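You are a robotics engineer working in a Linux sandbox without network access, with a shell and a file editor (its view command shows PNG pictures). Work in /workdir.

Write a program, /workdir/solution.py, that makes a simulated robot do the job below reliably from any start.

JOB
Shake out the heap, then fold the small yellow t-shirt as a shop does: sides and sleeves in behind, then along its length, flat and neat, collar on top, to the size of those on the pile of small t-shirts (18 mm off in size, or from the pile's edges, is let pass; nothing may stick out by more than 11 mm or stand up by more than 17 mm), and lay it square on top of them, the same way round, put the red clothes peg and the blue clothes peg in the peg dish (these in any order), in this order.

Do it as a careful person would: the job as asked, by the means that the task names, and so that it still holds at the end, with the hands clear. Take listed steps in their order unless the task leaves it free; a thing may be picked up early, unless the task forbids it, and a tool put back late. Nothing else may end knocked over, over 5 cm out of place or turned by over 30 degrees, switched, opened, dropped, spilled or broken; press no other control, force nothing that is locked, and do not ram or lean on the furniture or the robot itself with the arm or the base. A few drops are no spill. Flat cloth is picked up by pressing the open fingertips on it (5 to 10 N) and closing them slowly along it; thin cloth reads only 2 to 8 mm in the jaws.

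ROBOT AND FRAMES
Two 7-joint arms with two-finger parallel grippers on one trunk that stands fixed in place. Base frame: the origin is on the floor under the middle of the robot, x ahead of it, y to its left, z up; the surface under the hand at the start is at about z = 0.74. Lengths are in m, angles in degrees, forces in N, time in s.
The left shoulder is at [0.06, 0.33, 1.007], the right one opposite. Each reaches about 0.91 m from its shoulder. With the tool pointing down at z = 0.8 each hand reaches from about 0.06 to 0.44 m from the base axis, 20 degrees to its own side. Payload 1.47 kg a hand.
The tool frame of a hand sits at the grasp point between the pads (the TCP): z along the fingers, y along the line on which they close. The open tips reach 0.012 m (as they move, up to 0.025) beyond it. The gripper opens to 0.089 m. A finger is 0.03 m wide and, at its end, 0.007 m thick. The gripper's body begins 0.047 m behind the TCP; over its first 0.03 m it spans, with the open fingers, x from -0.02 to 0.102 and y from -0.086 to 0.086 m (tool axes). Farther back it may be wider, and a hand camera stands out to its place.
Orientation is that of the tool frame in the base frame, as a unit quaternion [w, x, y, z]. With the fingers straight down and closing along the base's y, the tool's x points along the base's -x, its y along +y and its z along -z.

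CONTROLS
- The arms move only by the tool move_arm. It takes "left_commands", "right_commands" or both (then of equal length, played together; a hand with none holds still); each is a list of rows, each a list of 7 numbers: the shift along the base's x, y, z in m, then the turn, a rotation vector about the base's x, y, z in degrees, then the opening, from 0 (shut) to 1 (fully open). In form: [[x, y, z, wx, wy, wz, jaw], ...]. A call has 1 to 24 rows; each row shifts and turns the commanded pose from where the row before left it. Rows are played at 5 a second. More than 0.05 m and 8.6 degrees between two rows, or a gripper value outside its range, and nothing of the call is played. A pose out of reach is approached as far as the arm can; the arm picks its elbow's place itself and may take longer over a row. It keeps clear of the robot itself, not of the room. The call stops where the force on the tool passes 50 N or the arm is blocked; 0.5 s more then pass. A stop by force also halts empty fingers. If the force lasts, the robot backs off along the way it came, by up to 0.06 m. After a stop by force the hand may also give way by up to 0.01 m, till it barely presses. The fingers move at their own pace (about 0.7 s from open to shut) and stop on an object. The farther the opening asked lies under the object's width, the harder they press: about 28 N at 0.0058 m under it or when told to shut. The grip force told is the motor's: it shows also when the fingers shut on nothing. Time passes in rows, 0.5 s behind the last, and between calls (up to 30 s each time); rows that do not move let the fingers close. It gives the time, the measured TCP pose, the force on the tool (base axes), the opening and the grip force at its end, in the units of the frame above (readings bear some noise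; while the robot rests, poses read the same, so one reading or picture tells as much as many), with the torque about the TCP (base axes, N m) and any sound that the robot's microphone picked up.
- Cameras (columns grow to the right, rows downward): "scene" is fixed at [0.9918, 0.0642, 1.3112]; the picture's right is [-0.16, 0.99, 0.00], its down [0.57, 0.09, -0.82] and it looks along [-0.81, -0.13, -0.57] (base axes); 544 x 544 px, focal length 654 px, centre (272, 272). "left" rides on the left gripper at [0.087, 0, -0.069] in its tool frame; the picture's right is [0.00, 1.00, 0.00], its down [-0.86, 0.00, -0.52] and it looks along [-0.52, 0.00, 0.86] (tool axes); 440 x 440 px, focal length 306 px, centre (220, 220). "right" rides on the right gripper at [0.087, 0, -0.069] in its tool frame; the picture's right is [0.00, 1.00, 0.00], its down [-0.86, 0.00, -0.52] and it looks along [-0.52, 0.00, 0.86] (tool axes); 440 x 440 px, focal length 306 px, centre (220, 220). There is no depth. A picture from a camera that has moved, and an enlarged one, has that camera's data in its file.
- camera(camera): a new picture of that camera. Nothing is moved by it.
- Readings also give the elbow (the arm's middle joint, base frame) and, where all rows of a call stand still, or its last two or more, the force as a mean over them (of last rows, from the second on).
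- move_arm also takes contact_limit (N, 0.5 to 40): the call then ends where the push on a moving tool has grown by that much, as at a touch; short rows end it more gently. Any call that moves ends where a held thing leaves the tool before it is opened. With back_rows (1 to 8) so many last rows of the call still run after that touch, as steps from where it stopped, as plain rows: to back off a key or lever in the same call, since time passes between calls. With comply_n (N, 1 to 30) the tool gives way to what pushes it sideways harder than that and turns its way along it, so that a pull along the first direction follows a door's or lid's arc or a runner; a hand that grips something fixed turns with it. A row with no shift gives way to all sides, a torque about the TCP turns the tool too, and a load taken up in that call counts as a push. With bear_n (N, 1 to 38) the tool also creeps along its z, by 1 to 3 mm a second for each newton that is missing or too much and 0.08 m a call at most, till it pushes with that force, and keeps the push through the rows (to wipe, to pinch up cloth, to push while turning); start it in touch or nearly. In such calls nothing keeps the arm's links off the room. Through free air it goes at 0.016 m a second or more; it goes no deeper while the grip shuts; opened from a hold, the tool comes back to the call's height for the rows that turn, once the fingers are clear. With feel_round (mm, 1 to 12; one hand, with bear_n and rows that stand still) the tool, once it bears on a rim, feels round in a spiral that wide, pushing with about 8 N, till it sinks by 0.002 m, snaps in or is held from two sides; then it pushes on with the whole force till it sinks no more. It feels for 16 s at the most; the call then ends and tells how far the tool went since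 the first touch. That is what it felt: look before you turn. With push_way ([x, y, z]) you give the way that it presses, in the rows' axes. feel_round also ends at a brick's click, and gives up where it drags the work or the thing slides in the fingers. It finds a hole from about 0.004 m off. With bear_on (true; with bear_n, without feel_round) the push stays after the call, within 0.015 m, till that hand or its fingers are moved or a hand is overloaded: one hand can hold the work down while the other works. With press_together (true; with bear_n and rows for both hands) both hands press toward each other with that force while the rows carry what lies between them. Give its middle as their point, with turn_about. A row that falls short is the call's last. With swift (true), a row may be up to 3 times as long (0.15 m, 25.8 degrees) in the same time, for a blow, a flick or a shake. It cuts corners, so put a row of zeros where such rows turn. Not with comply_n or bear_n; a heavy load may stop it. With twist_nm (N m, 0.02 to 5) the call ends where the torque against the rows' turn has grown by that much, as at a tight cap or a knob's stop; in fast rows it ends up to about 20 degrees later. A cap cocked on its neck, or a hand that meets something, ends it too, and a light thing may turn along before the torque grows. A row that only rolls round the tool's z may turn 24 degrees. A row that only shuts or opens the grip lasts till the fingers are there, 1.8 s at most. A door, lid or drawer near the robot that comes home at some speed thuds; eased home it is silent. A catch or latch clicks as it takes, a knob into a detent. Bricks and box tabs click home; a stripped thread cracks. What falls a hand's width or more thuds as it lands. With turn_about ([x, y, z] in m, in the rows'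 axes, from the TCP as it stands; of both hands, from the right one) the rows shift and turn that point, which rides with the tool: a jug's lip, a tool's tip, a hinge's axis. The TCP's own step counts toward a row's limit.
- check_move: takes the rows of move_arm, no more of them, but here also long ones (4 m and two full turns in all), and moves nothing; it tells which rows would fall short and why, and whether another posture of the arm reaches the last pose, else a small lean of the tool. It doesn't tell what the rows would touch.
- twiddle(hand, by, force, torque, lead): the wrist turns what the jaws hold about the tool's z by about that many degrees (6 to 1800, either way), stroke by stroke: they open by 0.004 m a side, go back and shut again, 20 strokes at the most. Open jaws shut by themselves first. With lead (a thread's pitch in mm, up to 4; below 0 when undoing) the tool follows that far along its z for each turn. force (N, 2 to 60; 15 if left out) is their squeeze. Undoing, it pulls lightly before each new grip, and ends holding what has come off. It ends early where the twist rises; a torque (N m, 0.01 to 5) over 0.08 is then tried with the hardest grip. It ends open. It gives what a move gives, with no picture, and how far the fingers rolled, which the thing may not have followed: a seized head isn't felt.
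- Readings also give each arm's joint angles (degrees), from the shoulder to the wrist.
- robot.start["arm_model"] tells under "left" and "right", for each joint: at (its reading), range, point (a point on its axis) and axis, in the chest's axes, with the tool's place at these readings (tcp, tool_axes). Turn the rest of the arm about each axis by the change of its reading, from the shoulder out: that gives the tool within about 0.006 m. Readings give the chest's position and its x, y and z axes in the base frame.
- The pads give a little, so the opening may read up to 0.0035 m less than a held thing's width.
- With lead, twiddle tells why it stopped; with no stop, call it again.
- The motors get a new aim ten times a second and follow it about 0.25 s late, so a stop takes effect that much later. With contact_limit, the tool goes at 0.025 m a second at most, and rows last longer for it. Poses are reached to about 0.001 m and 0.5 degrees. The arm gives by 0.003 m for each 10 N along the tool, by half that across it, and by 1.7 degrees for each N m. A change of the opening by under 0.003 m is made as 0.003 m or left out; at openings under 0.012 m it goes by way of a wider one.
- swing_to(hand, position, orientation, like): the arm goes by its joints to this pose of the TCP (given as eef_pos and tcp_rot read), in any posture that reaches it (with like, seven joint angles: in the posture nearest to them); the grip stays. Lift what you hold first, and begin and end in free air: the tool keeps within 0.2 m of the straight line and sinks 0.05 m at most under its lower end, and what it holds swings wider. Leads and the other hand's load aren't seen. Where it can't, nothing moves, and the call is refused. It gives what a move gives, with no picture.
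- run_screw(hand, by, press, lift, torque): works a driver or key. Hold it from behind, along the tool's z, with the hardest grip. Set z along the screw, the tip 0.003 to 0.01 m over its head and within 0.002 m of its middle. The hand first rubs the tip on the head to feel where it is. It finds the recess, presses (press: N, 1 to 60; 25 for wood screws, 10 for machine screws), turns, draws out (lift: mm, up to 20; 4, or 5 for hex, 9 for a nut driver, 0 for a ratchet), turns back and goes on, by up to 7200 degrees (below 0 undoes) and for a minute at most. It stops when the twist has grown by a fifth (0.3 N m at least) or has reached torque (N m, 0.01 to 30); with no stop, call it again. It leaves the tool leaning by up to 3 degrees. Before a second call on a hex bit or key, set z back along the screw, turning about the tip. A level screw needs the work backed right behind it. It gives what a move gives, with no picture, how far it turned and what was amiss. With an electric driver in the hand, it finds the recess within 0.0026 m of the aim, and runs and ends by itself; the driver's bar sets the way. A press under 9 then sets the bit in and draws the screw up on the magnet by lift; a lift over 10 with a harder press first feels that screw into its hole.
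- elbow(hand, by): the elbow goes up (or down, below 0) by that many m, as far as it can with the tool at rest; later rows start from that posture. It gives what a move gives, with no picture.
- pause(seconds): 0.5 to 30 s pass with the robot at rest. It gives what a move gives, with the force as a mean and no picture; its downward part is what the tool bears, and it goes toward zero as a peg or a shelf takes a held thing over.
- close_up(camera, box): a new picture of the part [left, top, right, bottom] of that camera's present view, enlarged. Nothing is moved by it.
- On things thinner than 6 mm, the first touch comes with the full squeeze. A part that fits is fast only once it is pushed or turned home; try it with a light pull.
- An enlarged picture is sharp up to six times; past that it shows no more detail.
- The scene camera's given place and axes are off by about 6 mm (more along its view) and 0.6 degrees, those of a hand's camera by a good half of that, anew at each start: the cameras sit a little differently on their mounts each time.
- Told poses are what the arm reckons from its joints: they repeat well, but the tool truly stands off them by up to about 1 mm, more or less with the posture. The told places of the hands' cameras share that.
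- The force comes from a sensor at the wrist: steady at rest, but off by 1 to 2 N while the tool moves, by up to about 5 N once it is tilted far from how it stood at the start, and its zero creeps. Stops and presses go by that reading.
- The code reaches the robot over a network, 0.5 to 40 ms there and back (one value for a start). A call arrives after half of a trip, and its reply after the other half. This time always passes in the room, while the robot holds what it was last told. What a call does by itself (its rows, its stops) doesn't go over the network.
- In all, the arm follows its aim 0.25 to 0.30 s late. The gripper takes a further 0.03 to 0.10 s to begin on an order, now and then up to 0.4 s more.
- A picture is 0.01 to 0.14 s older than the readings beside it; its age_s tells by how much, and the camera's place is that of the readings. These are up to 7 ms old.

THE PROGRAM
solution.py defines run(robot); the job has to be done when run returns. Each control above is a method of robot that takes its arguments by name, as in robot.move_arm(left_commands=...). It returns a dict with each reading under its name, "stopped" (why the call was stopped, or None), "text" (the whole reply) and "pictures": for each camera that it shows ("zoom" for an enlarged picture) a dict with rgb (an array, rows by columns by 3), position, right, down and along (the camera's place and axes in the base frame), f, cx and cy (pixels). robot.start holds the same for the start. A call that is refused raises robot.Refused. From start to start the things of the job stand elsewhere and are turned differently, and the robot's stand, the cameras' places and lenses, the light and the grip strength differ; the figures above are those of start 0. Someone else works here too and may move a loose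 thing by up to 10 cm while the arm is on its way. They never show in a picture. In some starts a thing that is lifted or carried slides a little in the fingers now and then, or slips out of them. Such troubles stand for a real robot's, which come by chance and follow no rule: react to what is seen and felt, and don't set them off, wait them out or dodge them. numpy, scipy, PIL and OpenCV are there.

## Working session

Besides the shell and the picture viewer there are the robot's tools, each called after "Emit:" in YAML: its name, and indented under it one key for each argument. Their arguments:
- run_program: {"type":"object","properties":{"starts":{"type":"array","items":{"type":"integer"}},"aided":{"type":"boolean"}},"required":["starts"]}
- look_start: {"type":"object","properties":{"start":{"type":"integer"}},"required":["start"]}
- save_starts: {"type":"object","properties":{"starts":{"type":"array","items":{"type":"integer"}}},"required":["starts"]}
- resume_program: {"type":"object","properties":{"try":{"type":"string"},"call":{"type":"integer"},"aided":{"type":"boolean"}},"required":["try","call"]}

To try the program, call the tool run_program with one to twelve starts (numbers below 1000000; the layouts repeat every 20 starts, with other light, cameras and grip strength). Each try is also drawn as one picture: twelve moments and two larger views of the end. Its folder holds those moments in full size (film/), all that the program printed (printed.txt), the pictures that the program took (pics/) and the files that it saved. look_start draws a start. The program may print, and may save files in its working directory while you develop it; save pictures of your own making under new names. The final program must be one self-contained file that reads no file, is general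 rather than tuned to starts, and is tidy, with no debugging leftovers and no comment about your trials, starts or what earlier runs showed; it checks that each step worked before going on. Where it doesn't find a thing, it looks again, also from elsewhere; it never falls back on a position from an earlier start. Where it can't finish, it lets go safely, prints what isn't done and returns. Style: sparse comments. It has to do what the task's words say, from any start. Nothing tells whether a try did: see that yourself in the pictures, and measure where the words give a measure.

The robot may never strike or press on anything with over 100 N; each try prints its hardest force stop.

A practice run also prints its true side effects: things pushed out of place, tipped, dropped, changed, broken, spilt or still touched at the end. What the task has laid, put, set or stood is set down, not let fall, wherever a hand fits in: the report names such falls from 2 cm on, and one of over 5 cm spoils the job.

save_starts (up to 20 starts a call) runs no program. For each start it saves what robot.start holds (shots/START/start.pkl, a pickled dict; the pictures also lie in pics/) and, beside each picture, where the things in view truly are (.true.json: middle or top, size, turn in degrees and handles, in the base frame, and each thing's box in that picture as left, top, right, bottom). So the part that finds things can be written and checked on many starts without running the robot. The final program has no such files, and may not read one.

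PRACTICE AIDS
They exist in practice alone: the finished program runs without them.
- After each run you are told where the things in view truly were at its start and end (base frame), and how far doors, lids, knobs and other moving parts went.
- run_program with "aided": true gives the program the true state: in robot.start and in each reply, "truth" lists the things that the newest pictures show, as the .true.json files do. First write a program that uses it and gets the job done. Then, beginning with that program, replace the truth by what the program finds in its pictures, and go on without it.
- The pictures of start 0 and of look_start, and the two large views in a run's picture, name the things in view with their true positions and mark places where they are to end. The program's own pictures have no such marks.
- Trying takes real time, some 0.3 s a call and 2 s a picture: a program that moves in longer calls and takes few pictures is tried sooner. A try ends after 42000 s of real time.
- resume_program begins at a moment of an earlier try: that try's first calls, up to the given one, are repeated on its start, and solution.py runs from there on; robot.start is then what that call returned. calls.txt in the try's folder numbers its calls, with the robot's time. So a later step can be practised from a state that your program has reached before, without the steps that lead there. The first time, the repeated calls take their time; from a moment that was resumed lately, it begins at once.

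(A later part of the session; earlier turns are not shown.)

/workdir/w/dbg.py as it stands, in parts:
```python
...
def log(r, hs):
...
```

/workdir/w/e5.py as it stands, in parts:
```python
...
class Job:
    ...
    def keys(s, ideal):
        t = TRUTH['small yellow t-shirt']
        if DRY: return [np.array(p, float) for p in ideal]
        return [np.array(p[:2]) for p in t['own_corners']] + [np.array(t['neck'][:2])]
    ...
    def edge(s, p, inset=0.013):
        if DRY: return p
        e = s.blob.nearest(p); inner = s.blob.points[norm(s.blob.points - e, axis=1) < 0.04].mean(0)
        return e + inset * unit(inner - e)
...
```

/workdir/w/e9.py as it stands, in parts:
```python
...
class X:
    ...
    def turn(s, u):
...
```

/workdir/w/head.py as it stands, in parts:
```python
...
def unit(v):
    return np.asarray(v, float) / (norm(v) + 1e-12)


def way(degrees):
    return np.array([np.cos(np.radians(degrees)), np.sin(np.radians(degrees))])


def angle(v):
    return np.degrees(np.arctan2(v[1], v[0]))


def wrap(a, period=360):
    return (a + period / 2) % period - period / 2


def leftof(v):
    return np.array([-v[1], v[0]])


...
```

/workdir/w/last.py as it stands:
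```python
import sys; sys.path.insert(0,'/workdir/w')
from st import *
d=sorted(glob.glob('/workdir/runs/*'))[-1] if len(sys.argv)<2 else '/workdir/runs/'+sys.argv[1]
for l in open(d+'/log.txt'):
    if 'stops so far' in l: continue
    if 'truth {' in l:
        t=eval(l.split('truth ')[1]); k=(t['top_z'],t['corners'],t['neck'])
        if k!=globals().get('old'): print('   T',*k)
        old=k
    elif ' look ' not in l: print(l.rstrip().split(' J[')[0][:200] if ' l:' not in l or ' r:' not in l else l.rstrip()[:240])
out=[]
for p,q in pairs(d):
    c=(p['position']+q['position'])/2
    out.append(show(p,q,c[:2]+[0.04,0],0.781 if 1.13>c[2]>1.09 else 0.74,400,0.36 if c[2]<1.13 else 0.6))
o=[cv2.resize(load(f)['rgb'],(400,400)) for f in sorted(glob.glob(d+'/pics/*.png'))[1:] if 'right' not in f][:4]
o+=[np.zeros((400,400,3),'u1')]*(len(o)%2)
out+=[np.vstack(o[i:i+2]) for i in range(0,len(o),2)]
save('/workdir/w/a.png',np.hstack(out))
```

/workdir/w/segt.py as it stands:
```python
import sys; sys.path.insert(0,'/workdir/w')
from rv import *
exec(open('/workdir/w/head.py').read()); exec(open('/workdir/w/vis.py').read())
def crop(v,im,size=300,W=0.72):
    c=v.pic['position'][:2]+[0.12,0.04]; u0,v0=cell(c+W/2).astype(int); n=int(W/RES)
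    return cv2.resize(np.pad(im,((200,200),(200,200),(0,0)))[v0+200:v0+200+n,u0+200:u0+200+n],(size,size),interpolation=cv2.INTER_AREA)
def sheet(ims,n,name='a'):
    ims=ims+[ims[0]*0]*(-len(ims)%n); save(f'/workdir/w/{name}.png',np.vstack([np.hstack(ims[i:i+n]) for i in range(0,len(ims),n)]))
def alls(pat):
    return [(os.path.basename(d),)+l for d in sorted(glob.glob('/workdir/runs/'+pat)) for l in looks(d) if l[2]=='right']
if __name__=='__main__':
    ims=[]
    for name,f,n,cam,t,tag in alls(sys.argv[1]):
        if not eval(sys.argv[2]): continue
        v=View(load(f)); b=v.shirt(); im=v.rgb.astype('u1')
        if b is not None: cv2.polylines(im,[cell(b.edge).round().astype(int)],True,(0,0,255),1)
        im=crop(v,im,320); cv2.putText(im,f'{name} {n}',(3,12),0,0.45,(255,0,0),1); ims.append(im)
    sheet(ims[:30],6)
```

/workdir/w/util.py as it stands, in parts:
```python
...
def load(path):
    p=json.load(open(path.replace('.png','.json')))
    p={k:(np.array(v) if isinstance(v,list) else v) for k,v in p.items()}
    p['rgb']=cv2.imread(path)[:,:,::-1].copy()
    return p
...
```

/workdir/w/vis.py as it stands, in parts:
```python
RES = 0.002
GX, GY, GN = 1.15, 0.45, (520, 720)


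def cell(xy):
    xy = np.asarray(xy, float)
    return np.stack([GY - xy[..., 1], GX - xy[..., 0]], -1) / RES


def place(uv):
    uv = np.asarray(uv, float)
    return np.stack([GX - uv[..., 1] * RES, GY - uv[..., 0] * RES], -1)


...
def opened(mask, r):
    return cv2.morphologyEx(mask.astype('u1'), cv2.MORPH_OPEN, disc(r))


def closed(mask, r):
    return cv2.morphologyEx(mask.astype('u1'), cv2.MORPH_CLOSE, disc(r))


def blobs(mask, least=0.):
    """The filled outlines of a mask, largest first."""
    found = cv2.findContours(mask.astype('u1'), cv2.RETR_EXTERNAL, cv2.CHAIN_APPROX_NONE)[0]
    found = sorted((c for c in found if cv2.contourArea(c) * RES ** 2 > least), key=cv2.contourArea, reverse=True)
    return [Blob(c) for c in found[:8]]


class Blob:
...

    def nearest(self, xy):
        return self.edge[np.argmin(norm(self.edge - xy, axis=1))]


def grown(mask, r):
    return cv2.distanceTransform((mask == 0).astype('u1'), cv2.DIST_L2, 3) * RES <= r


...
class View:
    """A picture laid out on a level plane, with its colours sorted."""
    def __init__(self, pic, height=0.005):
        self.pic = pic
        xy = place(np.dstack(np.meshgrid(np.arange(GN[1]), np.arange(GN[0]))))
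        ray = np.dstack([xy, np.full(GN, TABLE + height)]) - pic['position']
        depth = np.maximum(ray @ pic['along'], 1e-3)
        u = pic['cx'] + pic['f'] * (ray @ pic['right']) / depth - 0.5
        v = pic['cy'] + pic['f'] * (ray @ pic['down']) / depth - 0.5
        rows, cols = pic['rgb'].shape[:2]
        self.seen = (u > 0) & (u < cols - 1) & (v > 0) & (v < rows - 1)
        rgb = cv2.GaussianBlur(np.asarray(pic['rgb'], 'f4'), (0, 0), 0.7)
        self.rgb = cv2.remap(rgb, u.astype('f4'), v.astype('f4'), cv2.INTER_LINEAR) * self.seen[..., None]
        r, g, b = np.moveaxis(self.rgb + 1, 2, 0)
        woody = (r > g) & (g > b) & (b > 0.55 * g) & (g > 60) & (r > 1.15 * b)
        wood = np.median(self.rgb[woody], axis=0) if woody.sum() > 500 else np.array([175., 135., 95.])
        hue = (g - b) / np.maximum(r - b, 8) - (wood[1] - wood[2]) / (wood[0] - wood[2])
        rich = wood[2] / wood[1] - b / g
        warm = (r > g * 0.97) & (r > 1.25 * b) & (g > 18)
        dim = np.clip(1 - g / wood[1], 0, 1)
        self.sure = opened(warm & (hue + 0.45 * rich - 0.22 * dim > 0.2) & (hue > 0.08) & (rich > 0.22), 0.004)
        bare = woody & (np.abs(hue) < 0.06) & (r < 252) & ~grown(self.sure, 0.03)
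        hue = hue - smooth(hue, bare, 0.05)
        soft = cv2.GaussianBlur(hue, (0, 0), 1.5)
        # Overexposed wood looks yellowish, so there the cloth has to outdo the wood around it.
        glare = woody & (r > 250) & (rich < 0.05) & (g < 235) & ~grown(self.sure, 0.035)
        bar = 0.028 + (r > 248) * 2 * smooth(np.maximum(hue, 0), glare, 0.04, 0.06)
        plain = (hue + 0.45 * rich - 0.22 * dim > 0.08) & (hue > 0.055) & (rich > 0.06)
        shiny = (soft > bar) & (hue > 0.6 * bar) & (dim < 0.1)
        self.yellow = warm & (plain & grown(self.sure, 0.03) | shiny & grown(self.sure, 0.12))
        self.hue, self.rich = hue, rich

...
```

View /workdir/w/a.png

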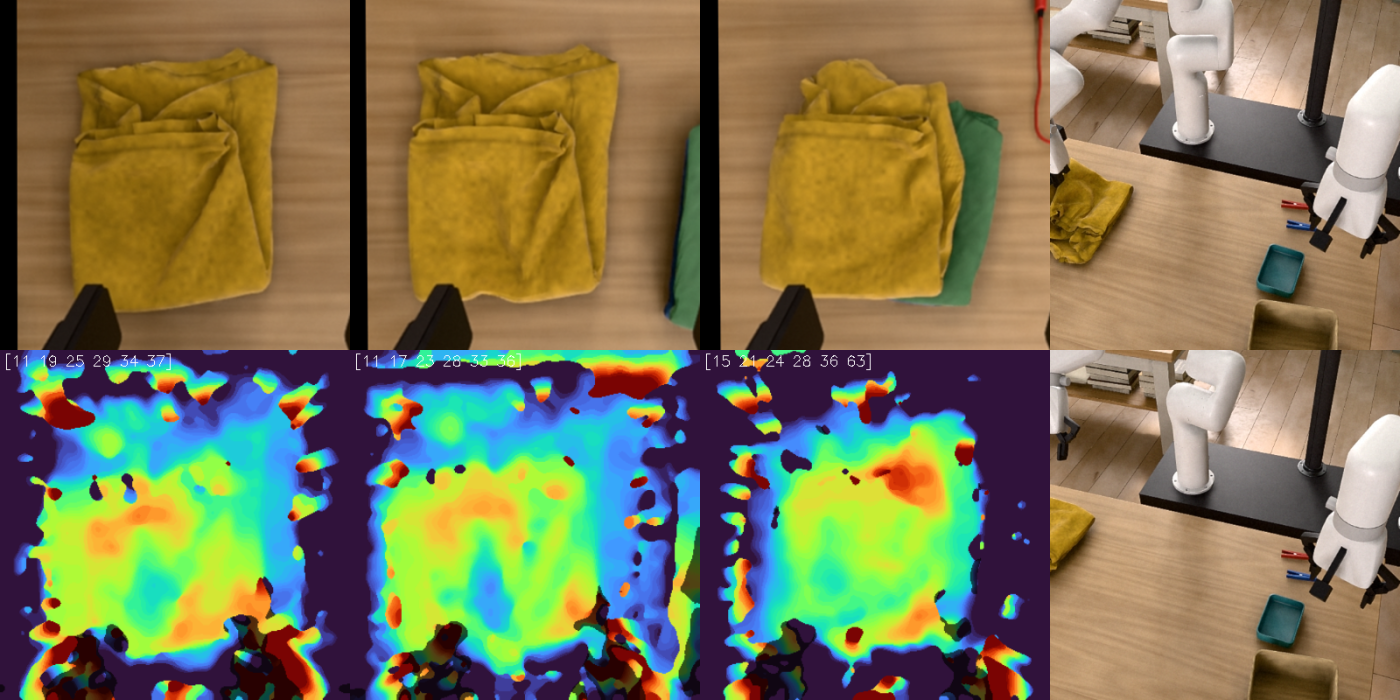

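```bash
cd /workdir; python3 - <<'E'
s=open('w/vis.py').read()
s=s.replace("~grown(self.sure, 0.035)","~grown(self.sure, 0.06)").replace("glare, 0.04, 0.06)","glare, 0.05, 0.04)")
i=s.index("        self.hue, self.rich = hue, rich")
s=s[:i]+'''        self.wood = woody & ~self.yellow
        r, g, b = np.moveaxis((self.rgb + 4) * (WOOD / wood) * (wood[1] / WOOD[1]), 2, 0)
        self.colours = {'green': (g > 1.08 * r) & (g > 1.14 * b) & (g > 0.25 * wood[1]),
                        'teal': (g > 1.25 * r) & (b > 0.86 * g) & (b < 1.22 * g),
                        'blue': (b > 1.25 * g) & (b > 1.3 * r),
                        'red': (r > 1.9 * g) & (r > 1.9 * b) & (b > 0.55 * g) & (r > 0.25 * wood[0]),
                        'white': (b > 0.85 * r) & (b > 0.9 * g) & (r > 0.85 * g) & (g > 0.6 * wood[1])}

    def shirt(self):
        cloth = closed(self.yellow, 0.002)
        cloth |= closed(cloth, 0.03) & (self.print() > 0)
        found = blobs(opened(cloth, 0.004), 0.004)
        return max(found, key=lambda b: self.sure[b.mask > 0].sum(), default=None)

    def print(self):
        return grown(self.colours['white'] | self.colours['blue'] | self.colours['red'], 0.006)

    def things(self, colour, least, most=1.):
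        return [b for b in blobs(opened(closed(self.colours[colour], 0.004), 0.002), least) if b.area < most]

    def table_edge(self, xy):
        """How far ahead the table begins, on the robot's side of xy."""
        (left, top), (right, _) = cell([xy + [-0.1, 0.12], xy - [0, 0.12]]).astype(int)
        light = np.log(self.rgb[top:, left:right].sum(2) + 30)
        valid = self.seen[top:, left:right]
        drop = np.where(valid[:-4] & valid[4:], light[:-4] - light[4:], 0)
        return place([0, top + 2 + np.argmax(np.percentile(drop, 35, axis=1))])[0]
'''
s=s.replace("np.array([175., 135., 95.])","WOOD").replace("RES = 0.002\n","RES = 0.002\nWOOD = np.array([185., 140., 98.])\n")
i=s.index("    def nearest"); j=s.index("def grown")
s=s[:i]+'''    def turn(self, r):
        """How sharply the outline turns outward at each of its points, seen over a length r."""
        n = int(r / RES / 1.1)
        back, ahead = self.edge - np.roll(self.edge, n, 0), np.roll(self.edge, -n, 0) - self.edge
        return wrap(angle(ahead.T) - angle(back.T))

    def inside(self, xy, inset):
        """A place just inside the outline near xy, and the way that leads outward from it."""
        rim = self.edge[np.argmin(norm(self.edge - xy, axis=1))]
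        out = unit(rim - self.points[norm(self.points - rim, axis=1) < 0.04].mean(0))
        return rim - inset * out, out

    def tip(self, toward):
        """The corner that lies far out in a direction."""
        return self.edge[np.argmax(self.edge @ toward + 0.0005 * self.turn(0.025))]

    def flap(self):
        """The square corner of a loose flap, as a cuff makes it: where a straight stretch ends beside a notch."""
        fine, wide, n = self.turn(0.018), self.turn(0.035), len(self.edge)
        best = -1e9, None
        for i in np.flatnonzero(fine > 40):
            for j in i + np.r_[-50:-33, 34:51]:
                part = self.edge[np.arange(min(i, j), max(i, j)) % n] - self.edge[i]
                bow = np.abs(part @ leftof(unit(self.edge[j % n] - self.edge[i]))).mean()
                notch = -fine[(i - np.sign(j - i) * np.arange(4, 18)) % n].min()
                best = max(best, (fine[i] + wide[j % n] + 0.6 * min(notch, 60) - 9000 * bow, i))
        return self.tip(way(90)) if best[1] is None else self.edge[best[1]]

    def hem(self):
        """The two corners of a square end as wide as the shirt's body, if one faces the robot."""
        best, some = (0,), self.points[::3]
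        for u in map(way, range(-60, 61, 2)):
            along, across = some @ u, some @ leftof(u)
            start = np.percentile(along, 1)
            band = across[along < start + 0.12]
            width = np.ptp(np.percentile(band, [0.5, 99.5]))
            fill = 3 * len(band) * RES ** 2 / (0.122 * width)
            if 0.27 < width < 0.385 and fill > best[0]:
                best = fill, u, start
        self.fill = best[0]
        if best[0] < 0.84:
            return None
        _, u, start = best
        rim = self.edge[self.edge @ u < start + 0.12]
        return [rim[np.argmax(rim @ (side * leftof(u) - u))] for side in (1, -1)]

    def flank(self, origin, u, side, stations):
        """How far the outline lies from an axis, to one side of it, at stations along it."""
        along, out = (self.edge - origin) @ u, side * (self.edge - origin) @ leftof(u)
        return np.array([out[np.abs(along - s) < 0.004].max(initial=-1) for s in stations])

    def frame(self, guess):
        """Middle, axis (the one nearest to a guess), length and width of a rectangular thing."""
        chords = np.roll(self.edge, -5, 0) - np.roll(self.edge, 5, 0)
        slopes = angle(chords.T)
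        mean = np.degrees(np.angle(np.exp(4j * np.radians(slopes)).sum())) / 4
        for _ in range(3):
            off = wrap(slopes - mean, 90)
            mean += np.sum(off[np.abs(off) < 15]) / max(1, np.sum(np.abs(off) < 15))
        u = way(guess + wrap(mean - guess, 90))
        ends = []
        for e in (u, leftof(u)):
            stations = np.linspace(*np.percentile((self.points - self.centre) @ leftof(e), [12, 88]), 15)
            ends.append([np.median(self.flank(self.centre, leftof(e), side, stations)) for side in (-1, 1)])
        (front, back), (left, right) = ends
        return self.centre + (front - back) / 2 * u + (left - right) / 2 * leftof(u), u, front + back, left + right

    def long_axis(self):
        return np.linalg.eigh(np.cov(self.points.T))[1][:, 1]


'''+s[j:]
open('w/vis.py','w').write(s)
E
cat > /tmp/t.py <<'E'
import sys; sys.path.insert(0,'/workdir/w')
from segt import *
np.set_printoptions(precision=3,suppress=True,linewidth=200)
for name,f,n,cam,t,tag in alls('00[568]_*'):
    if n>3 or not t: continue
    v=View(load(f)); b=v.shirt()
    q=b.flap(); S=np.array(t['own_corners'][2][:2])
    print(name,'flap err',q-S,'edge',round(v.table_edge(b.centre)-t['centre'][0],3), 'turn',b.turn(0.03).mean().round(1),
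      {k:[round(x.area,4) for x in v.things(k,0.0003)] for k in ('green','teal','blue','red')})
E
python3 /tmp/t.py
```

```text
005_start0 flap err [0.071 0.013] edge -0.301 turn 14.9 {'green': [0.0488], 'teal': [0.0113], 'blue': [0.0008], 'red': [0.001]}
005_start1 flap err [ 0.125 -0.181] edge -0.351 turn 14.6 {'green': [0.0433], 'teal': [0.0078, 0.0006], 'blue': [0.0011], 'red': [0.0009]}
005_start10 flap err [0.005 0.015] edge -0.349 turn 14.3 {'green': [0.0481], 'teal': [0.0117], 'blue': [0.001], 'red': []}
005_start14 flap err [-0.005  0.017] edge -0.307 turn 14.7 {'green': [0.0471], 'teal': [0.0036], 'blue': [0.001], 'red': [0.0008]}
005_start4 flap err [ 0.041 -0.007] edge -0.397 turn 13.2 {'green': [0.0459], 'teal': [0.0104], 'blue': [0.001], 'red': [0.0008]}
005_start8 flap err [-0.001  0.013] edge -0.305 turn 14.5 {'green': [0.0486], 'teal': [0.011], 'blue': [0.001], 'red': [0.0012]}
006_start0 flap err [ 0.005 -0.013] edge -0.293 turn 14.5 {'green': [0.0446], 'teal': [0.011], 'blue': [0.0009], 'red': []}
006_start1 flap err [-0.001  0.007] edge -0.349 turn 14.6 {'green': [0.0386], 'teal': [0.0093], 'blue': [0.0011], 'red': [0.0007]}
006_start10 flap err [-0.001  0.015] edge -0.349 turn 14.4 {'green': [0.0436], 'teal': [0.0116], 'blue': [0.0011], 'red': []}
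006_start12 flap err [0.071 0.012] edge -0.433 turn 14.6 {'green': [0.0397], 'teal': [0.0109], 'blue': [0.001], 'red': [0.0009]}
006_start14 flap err [-0.005  0.017] edge -0.301 turn 14.7 {'green': [0.0436], 'teal': [0.0058], 'blue': [0.001], 'red': []}
006_start17 flap err [ 0.005 -0.004] edge -0.239 turn 14.4 {'green': [0.0396], 'teal': [0.0108], 'blue': [], 'red': []}
006_start19 flap err [-0.003 -0.014] edge -0.295 turn 14.8 {'green': [0.0315], 'teal': [0.0105], 'blue': [0.0005], 'red': []}
006_start2 flap err [-0.005 -0.012] edge -0.249 turn 14.5 {'green': [0.0371], 'teal': [0.0108], 'blue': [0.0006], 'red': []}
006_start4 flap err [ 0.061 -0.043] edge -0.397 turn 13.4 {'green': [0.0415], 'teal': [0.0114], 'blue': [0.001], 'red': [0.0005]}
006_start5 flap err [-0.003  0.015] edge -0.245 turn 14.7 {'green': [0.0445], 'teal': [0.0103], 'blue': [0.0011], 'red': []}
006_start7 flap err [-0.051  0.01 ] edge -0.291 turn 14.7 {'green': [0.0385], 'teal': [0.0109], 'blue': [0.0007], 'red': []}
006_start8 flap err [-0.005  0.013] edge -0.299 turn 14.2 {'green': [0.0454], 'teal': [0.0108], 'blue': [0.001], 'red': [0.0009]}
008_start0 flap err [ 0.003 -0.013] edge -0.297 turn 14.8 {'green': [0.0485], 'teal': [0.0111], 'blue': [0.0009], 'red': [0.0007]}
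008_start1 flap err [-0.005  0.009] edge -0.353 turn 14.6 {'green': [0.0439], 'teal': [0.0086, 0.0006, 0.0005], 'blue': [0.0011, 0.0005], 'red': [0.0007]}
008_start10 flap err [0.001 0.015] edge -0.351 turn 14.4 {'green': [0.0483], 'teal': [0.0116], 'blue': [0.001], 'red': [0.0006]}
008_start12 flap err [0.077 0.012] edge -0.441 turn 14.5 {'green': [0.044], 'teal': [0.0111], 'blue': [0.0011], 'red': [0.0009]}
008_start14 flap err [ 0.121 -0.171] edge -0.305 turn 14.7 {'green': [0.0472], 'teal': [0.0049], 'blue': [0.001], 'red': [0.001]}
008_start16 flap err [0.077 0.014] edge -0.437 turn 14.6 {'green': [0.0433], 'teal': [0.0107], 'blue': [0.0009, 0.0009], 'red': [0.001]}
008_start19 flap err [ 0.003 -0.014] edge -0.299 turn 14.8 {'green': [0.0374], 'teal': [0.0106], 'blue': [0.001], 'red': [0.001]}
008_start2 flap err [-0.003 -0.012] edge -0.253 turn 14.4 {'green': [0.0464], 'teal': [0.0109], 'blue': [0.0009], 'red': []}
008_start4 flap err [ 0.087 -0.079] edge -0.405 turn 13.4 {'green': [0.0465], 'teal': [0.0113], 'blue': [0.001], 'red': [0.0004]}
008_start5 flap err [-0.005  0.015] edge -0.453 turn 14.4 {'green': [0.047], 'teal': [0.0104], 'blue': [0.001], 'red': []}
008_start7 flap err [-0.051  0.012] edge -0.295 turn 14.9 {'green': [0.044], 'teal': [0.0106], 'blue': [0.0009], 'red': [0.0007]}
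008_start9 flap err [ 0.003 -0.019] edge -0.439 turn 14.5 {'green': [0.0451], 'teal': [0.0103], 'blue': [0.0007], 'red': [0.0009]}
```

```bash
cd /workdir; python3 - <<'E'
s=open('w/vis.py').read()
i=s.index("    def flap"); j=s.index("    def hem")
s=s[:i]+'''    def flap(self):
        """The corner of a square flap, as a cuff makes it: the inner end of a straight stretch between two corners."""
        rim = cv2.convexHull(cell(self.edge).astype('f4'))
        whole = Blob(cv2.findContours(cv2.fillPoly(np.zeros(GN, 'u1'), [rim.round().astype('i4')], 1),
                                      cv2.RETR_EXTERNAL, cv2.CHAIN_APPROX_NONE)[0][0])
        turn, n = whole.turn(0.035), len(whole.edge)
        gap = np.array([norm(self.edge - p, axis=1).min() for p in whole.edge])
        best = -1e9, 0, 0
        for i in range(n):
            for j in range(i + 36, i + 50):
                stretch_ = np.arange(i, j) % n
                bow = np.abs((whole.edge[stretch_] - whole.edge[i]) @ leftof(unit(whole.edge[j % n] - whole.edge[i])))
                best = max(best, (turn[i] + turn[j % n] - 6000 * (bow + gap[stretch_]).mean(), i, j % n))
        end = min(whole.edge[list(best[1:])], key=lambda p: norm(p - whole.centre))
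        self.dbg = best[0]
        return self.edge[np.argmax(self.turn(0.018) - 3000 * norm(self.edge - end, axis=1))]

'''+s[j:]
i=s.index("        drop = np.where")
s=s[:i]+'''        drop = np.percentile(np.where(valid[:-6] & valid[6:], light[:-6] - light[6:], 0), 30, axis=1)
        first = np.argmax(drop > min(0.15, 0.5 * drop.max()))
        return place([0, top + first + 5])[0]
'''
s=s.replace("xy + [-0.1, 0.12]","xy + [-0.14, 0.12]")
open('w/vis.py','w').write(s)
E
cat > /tmp/t.py <<'E'
import sys; sys.path.insert(0,'/workdir/w')
from segt import *
np.set_printoptions(precision=3,suppress=True,linewidth=200)
o=[]
for name,f,n,cam,t,tag in alls('00[568]_*'):
    if n>3 or not t: continue
    v=View(load(f)); b=v.shirt()
    q=b.flap(); S=np.array(t['own_corners'][2][:2])
    o.append(f"{name[1:3]}_{name[9:]} {q-S} {b.dbg:.0f} e{v.table_edge(b.centre)-t['centre'][0]:.3f} a{b.area:.3f}")
print(*[' | '.join(o[i:i+3]) for i in range(0,len(o),3)],sep='\n')
E
time python3 /tmp/t.py
```

```text
05_0 [ 0.005 -0.013] 55 e-0.235 a0.032 | 05_1 [-0.005  0.009] 68 e-0.241 a0.032 | 05_10 [-0.001  0.015] 84 e-0.239 a0.033
05_14 [-0.007  0.017] 77 e-0.243 a0.031 | 05_4 [-0.009  0.011] 71 e-0.243 a0.030 | 05_8 [-0.001  0.013] 65 e-0.241 a0.032
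06_0 [ 0.001 -0.013] 62 e-0.291 a0.032 | 06_1 [-0.005  0.007] 68 e-0.241 a0.032 | 06_10 [-0.003  0.015] 76 e-0.241 a0.032
06_12 [0.079 0.11 ] 50 e-0.235 a0.032 | 06_14 [-0.005  0.017] 58 e-0.243 a0.031 | 06_17 [ 0.005 -0.004] 66 e-0.233 a0.031
06_19 [-0.003 -0.014] 70 e-0.237 a0.031 | 06_2 [-0.003 -0.012] 63 e-0.243 a0.032 | 06_4 [-0.003  0.011] 68 e-0.243 a0.030
06_5 [-0.003  0.015] 78 e-0.243 a0.031 | 06_7 [-0.003 -0.012] 61 e-0.235 a0.031 | 06_8 [-0.005  0.013] 60 e-0.239 a0.032
08_0 [ 0.007 -0.013] 63 e-0.235 a0.032 | 08_1 [-0.005  0.009] 70 e-0.241 a0.032 | 08_10 [-0.001  0.015] 74 e-0.239 a0.033
08_12 [ 0.005 -0.014] 54 e-0.237 a0.033 | 08_14 [-0.009  0.015] 68 e-0.243 a0.031 | 08_16 [-0.001 -0.014] 51 e-0.233 a0.032
08_19 [ 0.003 -0.014] 67 e-0.237 a0.031 | 08_2 [ 0.017 -0.008] 59 e-0.247 a0.032 | 08_4 [-0.005  0.011] 80 e-0.243 a0.031
08_5 [-0.005  0.015] 77 e-0.245 a0.032 | 08_7 [ 0.001 -0.01 ] 56 e-0.233 a0.031 | 08_9 [ 0.003 -0.019] 57 e-0.233 a0.032
real	0m4.575s
user	0m4.631s
sys	0m0.201s
```

```bash
cd /workdir; cat > /tmp/t.py <<'E'
import sys; sys.path.insert(0,'/workdir/w')
from segt import *
np.set_printoptions(precision=3,suppress=True,linewidth=250)
for name,f,n,cam,t,tag in alls('00[68]_*'):
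    if n>3 or name[4:] not in ('start0','start19','start12','start2'): continue
    v=View(load(f)); b=v.shirt(); xy=b.centre
    (left, top), (right, _) = cell([xy + [-0.14, 0.12], xy - [0, 0.12]]).astype(int)
    light = np.log(v.rgb[top:, left:right].sum(2) + 30); valid = v.seen[top:, left:right]
    drop = np.percentile(np.where(valid[:-6] & valid[6:], light[:-6] - light[6:], 0), 30, axis=1)
    print(name,np.abs(drop[:36]).max().round(2),(drop[36:80:2]*100).astype(int))
for name,f,n,cam,t,tag in alls('008_*'):
    if n<15 or n>58 or 'side' in tag: continue
    v=View(load(f)); b=v.shirt(); h=b.hem(); K=[np.array(p[:2]) for p in t['own_corners']]; N=np.array(t['neck'][:2])
    s=f"{name[9:]} #{n} {tag[:6]} open {t['lies_open']} area {b.area:.3f} fill {b.fill:.2f}"
    if h:
        o=(h[0]+h[1])/2; u=leftof(unit(h[1]-h[0]))
        s+=f" err {min(norm(h[0]-k) for k in K[:2]):.3f} {min(norm(h[1]-k) for k in K[:2]):.3f} w {norm(h[0]-h[1]):.3f} L {((b.edge-o)@u).max():.3f} N {(N-o)@u:.3f},{(N-o)@leftof(u):.3f} print {(v.print()&(b.mask>0)).sum()}"
        st=np.arange(0.04,0.45,0.04)
        s+=f"\n      {(b.flank(o,u,1,st)*1000).astype(int)} {(b.flank(o,u,-1,st)*1000).astype(int)}"
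    print(s)
E
time python3 /tmp/t.py
```

```text
006_start0 0.04 [ 0  0 -1 -7  8  7  8 -4 -5 -7 -7 -7 -7 -5 -5 -4 -4 -1 77 91 97 14]
006_start12 0.07 [ 0 -1 -1 -4 44 46 48  6 -3 -6 -6 -6 -4 -2 -3 -4 -5 -7 -5 -4 -4 -3]
006_start19 0.05 [  0   0  -2   4  20  20   9  -2  -8  -8  -8  -9 -10 -13 -15 -15 -11  -1  79 124 117  38]
006_start2 0.05 [ -2  -1   0   4  17  86 174 155  49   0  -2  -4 -42 -86 -92 -43  -2  -1  -1   0   0   0]
008_start0 0.04 [ -1   0   0  -4  20  27  32   0  -6  -7  -9 -10  -8  -8  -7  -6  -7  -5  -7  38  79  75]
008_start12 0.07 [ 0  0 -1 -2 -7 28 27 42  0 -1 -1 -1 -1  0 -2 -3 -2 -4 -5 -3 -3 -3]
008_start19 0.05 [ 0  0  0  1 28 33 24  0 -4 -4 -6 -7 -8 -8 -7 -7 -7 -8  1 59 79 67]
008_start2 0.04 [  0  -1   0  10  11  23  88 154 146  58  -2  -5 -41 -73 -76 -38  -2   0   0   0   0  -1]
0 #30 spread open 0.69 area 0.130 fill 0.99 err 0.004 0.029 w 0.321 L 0.335 N 0.211,-0.041 print 0
      [  156   158   155   154   151   149   186   218 -1000 -1000 -1000] [  181   198   202   205   210   258   291   316 -1000 -1000 -1000]
0 #46 hemlay open 0.85 area 0.162 fill 0.99 err 0.003 0.018 w 0.351 L 0.452 N 0.420,-0.084 print 0
      [172 161 149 142 135 127 132 145 146 139  12] [191 200 209 217 236 268 281 284 232 169  51]
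1 #29 spread open 0.32 area 0.061 fill 0.74
1 #45 hemlay open 0.32 area 0.061 fill 0.73
10 #30 spread open 0.34 area 0.062 fill 0.86 err 0.131 0.025 w 0.239 L 0.358 N 0.112,0.151 print 456
      [  131   153   157   168   152   137   119   125   111 -1000 -1000] [  112    94    42    19     7   -10   -32   -60  -105 -1000 -1000]
10 #44 spread open 0.85 area 0.156 fill 1.01 err 0.016 0.015 w 0.330 L 0.469 N 0.430,-0.070 print 0
      [160 157 151 144 139 134 156 153  30  30  59] [182 192 200 208 210 257 295 271 249 215 152]
12 #25 spread open 0.34 area 0.065 fill 0.88 err 0.158 0.113 w 0.326 L 0.137 N 0.052,0.014 print 0
      [  193   265   296 -1000 -1000 -1000 -1000 -1000 -1000 -1000 -1000] [  167   165   169 -1000 -1000 -1000 -1000 -1000 -1000 -1000 -1000]
12 #39 spread open 0.42 area 0.081 fill 0.91 err 0.257 0.083 w 0.276 L 0.269 N -0.008,0.074 print 0
      [  177   200   221   263   254   168 -1000 -1000 -1000 -1000 -1000] [  140   143   166   133    61   -76 -1000 -1000 -1000 -1000 -1000]
12 #55 hemlay open 0.42 area 0.082 fill 0.91 err 0.257 0.080 w 0.283 L 0.268 N -0.009,0.077 print 147
      [  180   201   221   247   259   211 -1000 -1000 -1000 -1000 -1000] [  137   148   164   128    58   -73 -1000 -1000 -1000 -1000 -1000]
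14 #30 spread open 0.69 area 0.129 fill 1.01 err 0.010 0.030 w 0.327 L 0.331 N 0.208,-0.031 print 0
      [  163   164   164   162   161   159   198   229 -1000 -1000 -1000] [  174   183   186   189   194   235   267   299 -1000 -1000 -1000]
14 #44 hemlay open 0.85 area 0.160 fill 1.03 err 0.013 0.028 w 0.320 L 0.466 N 0.432,-0.011 print 0
      [166 167 167 168 168 167 177 216 210 192 135] [161 166 172 174 177 177 202 198 193 191 102]
14 #58 hemlay open 0.86 area 0.161 fill 1.03 err 0.010 0.028 w 0.312 L 0.478 N 0.463,-0.006 print 0
      [162 161 166 167 167 170 179 195 202 203 156] [161 164 168 171 172 175 189 194 199 198 136]
16 #30 spread open 0.42 area 0.076 fill 0.62
16 #46 spread open 0.33 area 0.062 fill 0.57
19 #25 spread open 0.64 area 0.120 fill 1.02 err 0.006 0.008 w 0.349 L 0.308 N 0.156,0.008 print 346
      [  177   179   180   181   182   238   264 -1000 -1000 -1000 -1000] [  170   173   174   175   209   224   225 -1000 -1000 -1000 -1000]
19 #41 spread open 0.58 area 0.108 fill 0.89 err 0.160 0.114 w 0.306 L 0.315 N -0.004,0.094 print 239
      [  184   209   239   238   226   173   159 -1000 -1000 -1000 -1000] [  163   163   162   166   174   177     0 -1000 -1000 -1000 -1000]
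2 #25 spread open 0.65 area 0.122 fill 1.02 err 0.006 0.025 w 0.352 L 0.323 N 0.150,0.024 print 0
      [  180   182   186   187   201   244   283   -73 -1000 -1000 -1000] [  167   167   170   168   168   198   207   219 -1000 -1000 -1000]
2 #41 hemlay open 0.87 area 0.166 fill 1.03 err 0.009 0.012 w 0.353 L 0.460 N 0.456,-0.002 print 0
      [177 176 175 174 174 174 175 203 198 195 140] [177 178 179 180 181 180 181 204 215 207 136]
2 #57 hemlay open 0.89 area 0.170 fill 1.03 err 0.013 0.013 w 0.347 L 0.463 N 0.463,-0.005 print 0
      [178 175 174 173 174 175 188 201 208 203 140] [176 175 178 179 180 179 196 219 214 207 136]
4 #30 spread open 0.68 area 0.127 fill 0.91 err 0.270 0.187 w 0.358 L 0.381 N -0.011,0.121 print 301
      [  207   234   264   284   298   135    53   -36  -127 -1000 -1000] [  167   165   133   147   158   166   172   178   203 -1000 -1000]
4 #45 spread open 0.79 area 0.145 fill 1.01 err 0.009 0.039 w 0.301 L 0.417 N 0.358,-0.013 print 0
      [  155   155   154   152   151   150   184   207   179   148 -1000] [  169   175   183   186   188   216   243   231   217    74 -1000]
5 #30 spread open 0.73 area 0.139 fill 1.03 err 0.009 0.010 w 0.343 L 0.361 N 0.253,0.008 print 0
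      [  174   177   178   180   181   183   229   282   161 -1000 -1000] [  174   178   176   173   172   172   210   246   256 -1000 -1000]
5 #46 hemlay open 0.31 area 0.058 fill 0.77
7 #25 spread open 0.65 area 0.124 fill 0.99 err 0.009 0.039 w 0.327 L 0.327 N 0.203,-0.001 print 35
      [  158   165   165   167   168   208   265   143 -1000 -1000 -1000] [  182   174   178   178   178   221   246   183 -1000 -1000 -1000]
7 #41 spread open 0.45 area 0.084 fill 0.86 err 0.059 0.006 w 0.394 L 0.213 N -0.043,-0.024 print 0
      [  182   164   159   152   -90 -1000 -1000 -1000 -1000 -1000 -1000] [  217   215   210   176   171 -1000 -1000 -1000 -1000 -1000 -1000]
9 #28 spread open 0.66 area 0.122 fill 1.02 err 0.009 0.012 w 0.342 L 0.323 N 0.174,-0.006 print 0
      [  174   174   174   176   174   205   236    82 -1000 -1000 -1000] [  175   178   180   179   179   177   257   211 -1000 -1000 -1000]
9 #40 hemlay open 0.81 area 0.150 fill 1.03 err 0.000 0.013 w 0.313 L 0.449 N 0.435,0.010 print 0
      [163 167 170 170 167 163 186 198 207 166  82] [161 163 157 154 165 169 186 201 205 183  52]
real	0m3.540s
user	0m3.447s
sys	0m0.245s
```

```bash
cd /workdir; grep -h -A1 "slide" runs/016_start2/log.txt runs/017_start2/log.txt | grep -v "^--" | cut -c1-200 | head -34; grep -h "frame\|flip" runs/017_start2/log.txt | cut -c1-230; python3 - <<'E'
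import pickle
s=pickle.load(open('/workdir/shots/0/start.pkl','rb'))
for h in ('left','right'): print(h,[j['range'] for j in s['arm_model'][h]['joints']] if 'joints' in s['arm_model'][h] else s['arm_model'][h].keys())
E
```

```text
#3 [148.2s/14] slide r:[ 0.602 -0.211  0.867] F[ 0.8 -0.4  1.8] w0.0888 J[ 15  22  -3 106   2  52   8] 
     > stops so far: 1
#4 [150.3s/69] slide r:[ 0.597 -0.21   0.773] F[0.5 0.1 0.4] w0.0888 J[ 15  31  -3 109   2  40   9] 
     > stops so far: 1
#5 [151.9s/124] slide r:[ 0.597 -0.209  0.765] F[-0.2  0.1  1. ] w0.0888 J[ 15  32  -3 109   2  40   8] 
     > stops so far: 1
#6 [153.8s/183] slide r:[ 0.64  -0.25   0.761] F[0.3 0.4 3.1] w0.0888 J[ 19  38 -13 100  12  44  50] 
     > stops so far: 1
#8 [157.4s/313] slide r:[ 0.672 -0.684  0.759] F[0.8 1.1 3.2] w0.0897 J[-27  65  -6  50   6  65 -23] 
     > stops so far: 1
#10 [158.7s/345] slide r:[ 0.672 -0.683  0.857] F[0.  0.3 1.3] w0.0888 J[-28  60  -6  44   6  76 -22] 
     > stops so far: 1
#15 [166.5s/413] slide r:[ 0.593 -0.207  0.865] F[0.1 0.1 0.2] w0.0888 J[  2  22  12 107  -6  52 -63] 
     > stops so far: 1
#16 [168.0s/429] slide r:[ 0.594 -0.208  0.762] F[0.  0.6 2. ] w0.0888 J[  3  32  10 110  -9  39 -62] 
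     > stops so far: 1
#17 [173.4s/552] slide r:[ 0.634 -0.228  0.76 ] F[-0.9 -0.5  3. ] w0.0888 J[ 33  41 -26 100  23  45 103] 
     > stops so far: 1
#18 [175.1s/575] slide r:[ 0.634 -0.228  0.823] F[0. 0. 0.] w0.0888 J[ 34  34 -29  99  20  52 106] 
     > stops so far: 1
#23 [180.5s/588] slide r:[ 0.548 -0.231  0.864] F[0.5 0.6 0.7] w0.0888 J[ 39  15 -29 119  10  49  15] 
     > stops so far: 1
#24 [182.0s/605] slide r:[ 0.547 -0.232  0.762] F[-0.3  0.3  3.5] w0.0888 J[ 35  26 -23 122  18  35   8] 
     > stops so far: 1
#25 [185.0s/684] slide r:[ 0.639 -0.679  0.762] F[0.7 0.9 2.9] w0.0888 J[-17  58 -23  67  23  59 -14] 
     > stops so far: 1
#26 [186.7s/707] slide r:[ 0.639 -0.678  0.825] F[0.1 0.2 0.3] w0.0888 J[-16  52 -24  66  21  66 -13] 
     > stops so far: 1
#3 [147.7s/14] flip.pinch l:[ 0.515 -0.142  0.836] F[ 0.  -0.5  0.1] w0.0397 J[-98 -65 113  71  58  78 110] r:[ 0.515 -0.285  0.836] F[0.3 0.4 0.3] w0.0397 J[ -3   9   8 129  -2  42  97] 
#4 [148.9s/39] flip.pinch l:[ 0.517 -0.142  0.771] F[0.6 0.2 6.9] w0.0403 J[-98 -70 116  73  62  72 109] r:[ 0.519 -0.287  0.771] F[ 1.6 -0.4  8.2] w0.0407 J[ -2  18   7 132  -5  30  99] 
#5 [151.4s/136] flip.pinch l:[ 0.515 -0.141  0.781] F[ 0.4 -0.2 -0.4] w0.0076 J[-97 -69 116  73  62  73 109] r:[ 0.515 -0.286  0.781] F[0.3 0.3 0.1] w0.0036 J[ -2  16   7 132  -4  32  98] 
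#6 [154.4s/236] flip.<lambda>.carry l:[ 0.413 -0.142  1.039] F[ 0.2 -0.2 -0.6] w0.0076 J[-82 -47 100  72  47  96 119] r:[ 0.415 -0.286  1.038] F[ 0.   0.4 -0.3] w0.0036 J[ -2 -24   7 128   3  75  94] 
#8 [157.7s/340] flip.<lambda>.carry l:[ 0.699 -0.137  0.781] F[-0.1 -0.6  1.3] w0.0071 J[-116  -78  122   56   74   47   98] r:[ 0.707 -0.285  0.782] F[-0.4 -0.2  0.6] w0.0036 J[ 0 47  5 79 -4 54 97] 
#9 [159.2s/383] flip.release l:[ 0.73  -0.135  0.849] F[ 0.7 -0.3 -1.5] w0.026 J[-126  -78  118   40   70   57  106] r:[ 0.738 -0.286  0.853] F[ 0.  -0.3 -0.6] w0.0265 J[ 1 50  5 62 -4 68 96] 
frame [ 0.594 -0.208] 177.3929217927668 0.3006429659936735 0.21055070254538674
frame [ 0.627 -0.222] 7.54849952160996 0.27958056799413133 0.2113816624319691
frame [ 0.719 -0.667] 7.05957287517898 0.28494411569755246 0.2045059427109997
frame [ 0.423 -0.631] -2.7045553295344007 0.2545352017102993 0.19541217677070488
left dict_keys(['at', 'range', 'point', 'axis', 'slides', 'tcp', 'tool_axes'])
right dict_keys(['at', 'range', 'point', 'axis', 'slides', 'tcp', 'tool_axes'])
```

```bash
cd /workdir; python3 - <<'E'
import pickle
s=pickle.load(open('/workdir/shots/0/start.pkl','rb'))
for h in ('left','right'): print(h,s['arm_model'][h]['range'])
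E
python3 w/last.py 017_start2 | grep " T " ; python3 - <<'E'
import cv2
im=cv2.imread('/workdir/w/a.png'); s=1700/im.shape[1]; cv2.imwrite('/workdir/w/a.png',cv2.resize(im,None,fx=s,fy=s,interpolation=cv2.INTER_AREA))
E
cat w/st.py
```

```text
left [[-175.0, 175.0], [-116.0, 118.0], [-175.0, 175.0], [-3.0, 181.0], [-175.0, 175.0], [-95.0, 178.0], [-175.0, 175.0]]
right [[-175.0, 175.0], [-116.0, 118.0], [-175.0, 175.0], [-3.0, 181.0], [-175.0, 175.0], [-95.0, 178.0], [-175.0, 175.0]]
   T 0.781 [[0.765, -0.315, 0.748], [0.757, -0.116, 0.755], [0.508, -0.111, 0.759], [0.532, -0.309, 0.754]] [0.77, -0.222, 0.742]
   T 1.035 [[0.459, -0.28, 0.85], [0.462, -0.101, 0.88], [0.403, -0.109, 0.861], [0.378, -0.32, 0.767]] [0.4, -0.223, 0.745]
   T 0.784 [[0.714, -0.305, 0.75], [0.745, -0.119, 0.757], [0.473, -0.101, 0.745], [0.461, -0.321, 0.741]] [0.45, -0.213, 0.742]
   T 0.784 [[0.77, -0.318, 0.747], [0.749, -0.1, 0.751], [0.496, -0.154, 0.755], [0.524, -0.345, 0.76]] [0.772, -0.207, 0.742]
   T 0.781 [[0.871, -0.751, 0.746], [0.844, -0.538, 0.751], [0.603, -0.591, 0.757], [0.584, -0.777, 0.758]] [0.873, -0.647, 0.742]
   T 0.823 [[0.585, -0.547, 0.748], [0.336, -0.536, 0.79], [0.311, -0.715, 0.799], [0.548, -0.758, 0.758]] [0.562, -0.655, 0.742]
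import sys; sys.path.insert(0,'/workdir/w')
from util import *
def heights(p,q,c,z0,z1,W=0.36,res=0.001):
    box=(c[0]-W/2,c[0]+W/2,c[1]-W/2,c[1]+W/2)
    def prep(p):
        g=np.log(p['rgb'][...,:2].astype('f4').mean(2)+8)
        r=dict(p); r['rgb']=cv2.GaussianBlur(g,(0,0),0.8)-cv2.GaussianBlur(g,(0,0),5); return r
    a,b=prep(p),prep(q); zs=np.arange(z0,z1,0.001); S=[]
    G=lambda x:cv2.GaussianBlur(x,(0,0),4)
    for z in zs:
        A,B=ortho(a,*box,res,z),ortho(b,*box,res,z)
        S.append(G(G(A*B)/np.sqrt(G(A*A)*G(B*B)+1e-10)))
    S=np.array(S); H=cv2.medianBlur(zs[S.argmax(0)].astype('f4'),5)
    return H,S.max(0),box
def show(p,q,c,base,size=480,W=0.36):
    H,Q,box=heights(p,q,c,0.73,base+0.07,W)
    im=ortho(p,*box,0.001,base+0.02)[:H.shape[0],:H.shape[1]]
    hm=cv2.applyColorMap(np.clip((H-base)/0.05*255,0,255).astype('u1'),cv2.COLORMAP_TURBO)[...,::-1].copy(); hm[Q<0.35]//=3
    m=cv2.erode(((im[...,2]<0.35*im[...,1])&(im[...,0]>im[...,1])).astype('u1'),np.ones((13,13)))>0
    m&=Q>0.4
    pc=np.round((np.percentile(H[m],[5,25,50,75,95,99.5])-base)*1000).astype(int) if m.any() else []
    hm=cv2.resize(hm,(size,size)); cv2.putText(hm,str(pc),(5,18),0,0.55,(255,255,255),1)
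    return np.vstack([cv2.resize(im,(size,size)),hm])
def pairs(d):
    ps=[load(f) for f in sorted(glob.glob(d+'/pics/*right.png'))]
    return [(p,q) for p,q in zip(ps,ps[1:]) if abs(np.linalg.norm(p['position']-q['position'])-0.12)<0.01 and p['along'][2]<-0.99 and q['along'][2]<-0.99]
if __name__=='__main__':
    out=[]
    for d in sys.argv[1:]:
        for p,q in pairs('/workdir/runs/'+d):
            c=(p['position']+q['position'])/2
            out.append(show(p,q,c[:2]+[0.03,0],0.781 if c[2]>1.09 else 0.74))
    save('/workdir/w/a.png',np.hstack(out))
```

View /workdir/w/a.png

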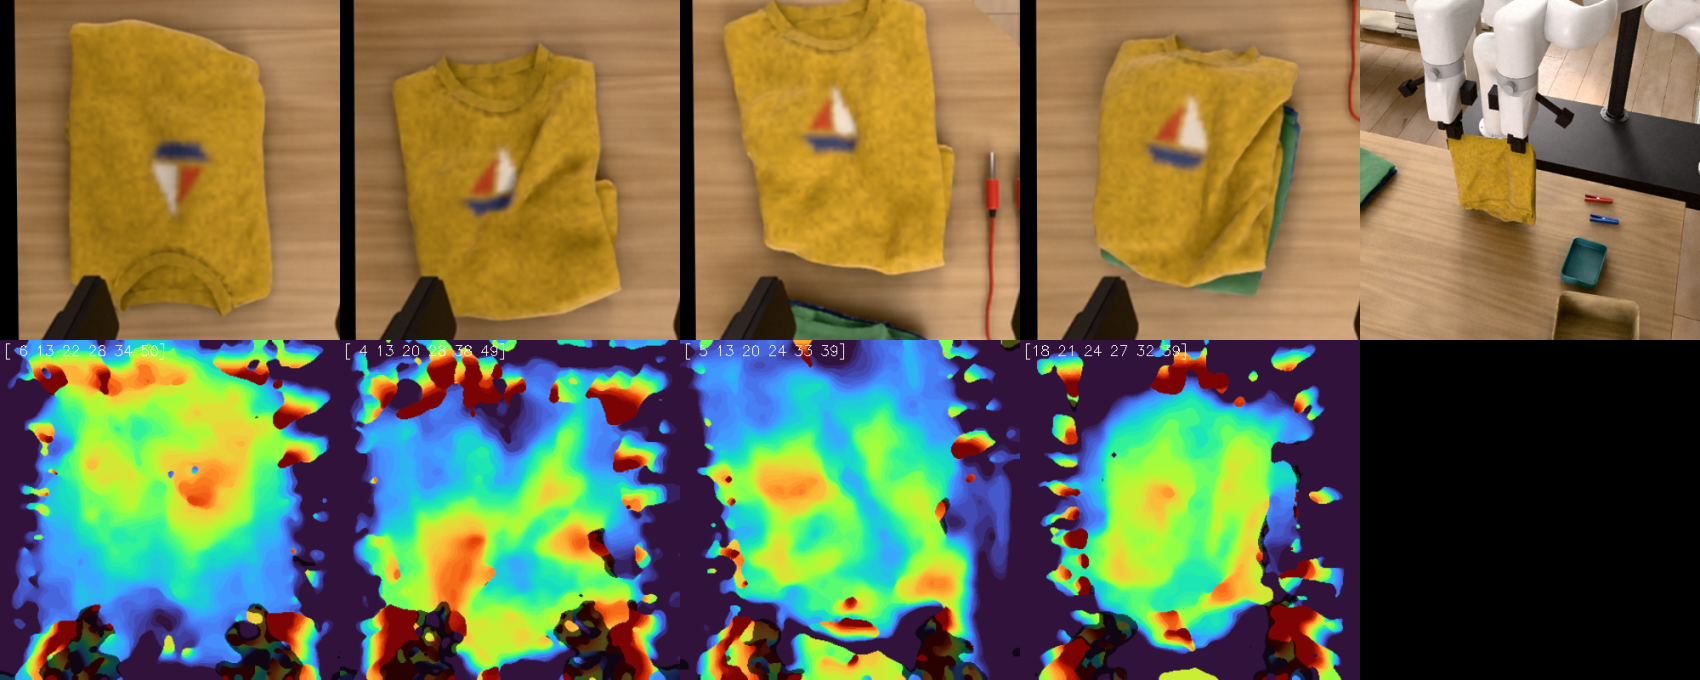

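```bash
cd /workdir; ls runs/008_start0; head -c 900 runs/008_start0/printed.txt; echo; grep -h "     >" runs/008_*/log.txt | grep -v "stops so far" | cut -c1-150 | sed 's/[0-9.-]\+/N/g' | sort | uniq -c | sort -rn | head -20; grep -h "^#" runs/008_*/log.txt | grep -v "\] $" | grep -v look | sed 's/.*\] //' | cut -c1-140| sort | uniq -c | sort -rn | head; python3 - <<'E'
import json,glob,numpy as np
for i in range(20):
    T={}
    for f in glob.glob(f'/workdir/shots/{i}/pics/*.true.json'):
        for t in json.load(open(f))['things']:
            if 'centre' in t: T[t['name']]=t
    h=T.get('small linen hamper'); c=np.array(T['small yellow t-shirt']['centre'][:2])
    if h:
        a=np.radians(h['yaw']); R=np.array([[np.cos(a),-np.sin(a)],[np.sin(a),np.cos(a)]])
        P=sorted([np.round(np.array(h['centre'][:2])+R@[sx*0.0825,sy*0.1075]-c,2).tolist() for sx in(-1,1) for sy in(-1,1)],key=lambda p:p[1])
        print(i,c,P[:2])
E
```

```text
calls.txt
film
film.png
log.txt
pics
printed.txt
solution.py

     66      > hardest press of base, trunk or arm so far: N N
     27      > left hand out of reach, approached as far as the arm can: row N (row N: the arm is stretched; short by N m and N degrees)
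     24      > the left forearm leant on something, up to N N
     12      > left hand out of reach, approached as far as the arm can: row N (row N: the arm would meet the other arm; short by N m and N degrees)
      6      > stopped in row N (left hand): the arm was blocked (forearm on something outside); the commanded pose is now the measured one
      6      > right hand out of reach, approached as far as the arm can: row N (row N: the arm would meet the other arm; short by N m and N degrees)
      4      > stopped in row N (right hand): the force on the tool passed its limit at N N (the readings are from after the stop) (hand on the other arm); t
      4      > stopped in row N (left hand): the force on the tool passed its limit at N N (the readings are from after the stop) (hand on the other arm); th
      3      > stopped in row N (left hand): the arm was blocked (hand on the other arm); the commanded pose is now the measured one
      2      > stopped in row N (right hand): the force on the tool passed its limit at N N (the readings are from after the stop) (hand on the other arm); 
      2      > stopped in row N (left hand): the arm was blocked (arm near the other arm); the commanded pose is now the measured one
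      1      > stopped in row N (right hand): the held thing left the tool; the commanded pose is now the measured one
      1      > stopped in row N (right hand): the arm was blocked (hand on the other arm); the commanded pose is now the measured one
      1      > stopped in row N (left hand): the force on the tool passed its limit at N N (the readings are from after the stop); the commanded pose is now 
      1      > stopped in row N (left hand): the arm was blocked; the commanded pose is now the measured one
      1      > left hand out of reach, approached as far as the arm can: row N (row N: joint N at its end (N is at the shoulder); short by N m and N deg
      3 stopped in row 5 (left hand): the arm was blocked (forearm on something outside); the commanded pose is now the measured one
      2 stopped in row 6 (left hand): the arm was blocked (forearm on something outside); the commanded pose is now the measured one
      2 stopped in row 5 (left hand): the force on the tool passed its limit at 60 N (the readings are from after the stop) (hand on the other arm);
      2 stopped in row 2 (left hand): the arm was blocked (hand on the other arm); the commanded pose is now the measured one
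      1 stopped in row 8 (left hand): the arm was blocked (arm near the other arm); the commanded pose is now the measured one
      1 stopped in row 7 (right hand): the held thing left the tool; the commanded pose is now the measured one
      1 stopped in row 7 (right hand): the force on the tool passed its limit at 59 N (the readings are from after the stop) (hand on the other arm)
      1 stopped in row 7 (right hand): the force on the tool passed its limit at 53 N (the readings are from after the stop) (hand on the other arm)
      1 stopped in row 7 (left hand): the force on the tool passed its limit at 50 N (the readings are from after the stop); the commanded pose is n
      1 stopped in row 6 (right hand): the force on the tool passed its limit at 50 N (the readings are from after the stop) (hand on the other arm)
0 [ 0.487 -0.196] [[0.21, 0.25], [0.4, 0.35]]
2 [ 0.437 -0.296] [[0.16, 0.28], [0.38, 0.3]]
7 [ 0.487 -0.296] [[0.33, 0.31], [0.12, 0.36]]
8 [ 0.493 -0.264] [[0.33, 0.31], [0.12, 0.35]]
13 [ 0.443 -0.314] [[0.17, 0.27], [0.38, 0.32]]
14 [ 0.493 -0.214] [[0.31, 0.28], [0.12, 0.38]]
15 [ 0.593 -0.314] [[0.07, 0.32], [0.28, 0.32]]
17 [ 0.437 -0.196] [[0.19, 0.23], [0.39, 0.3]]
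```

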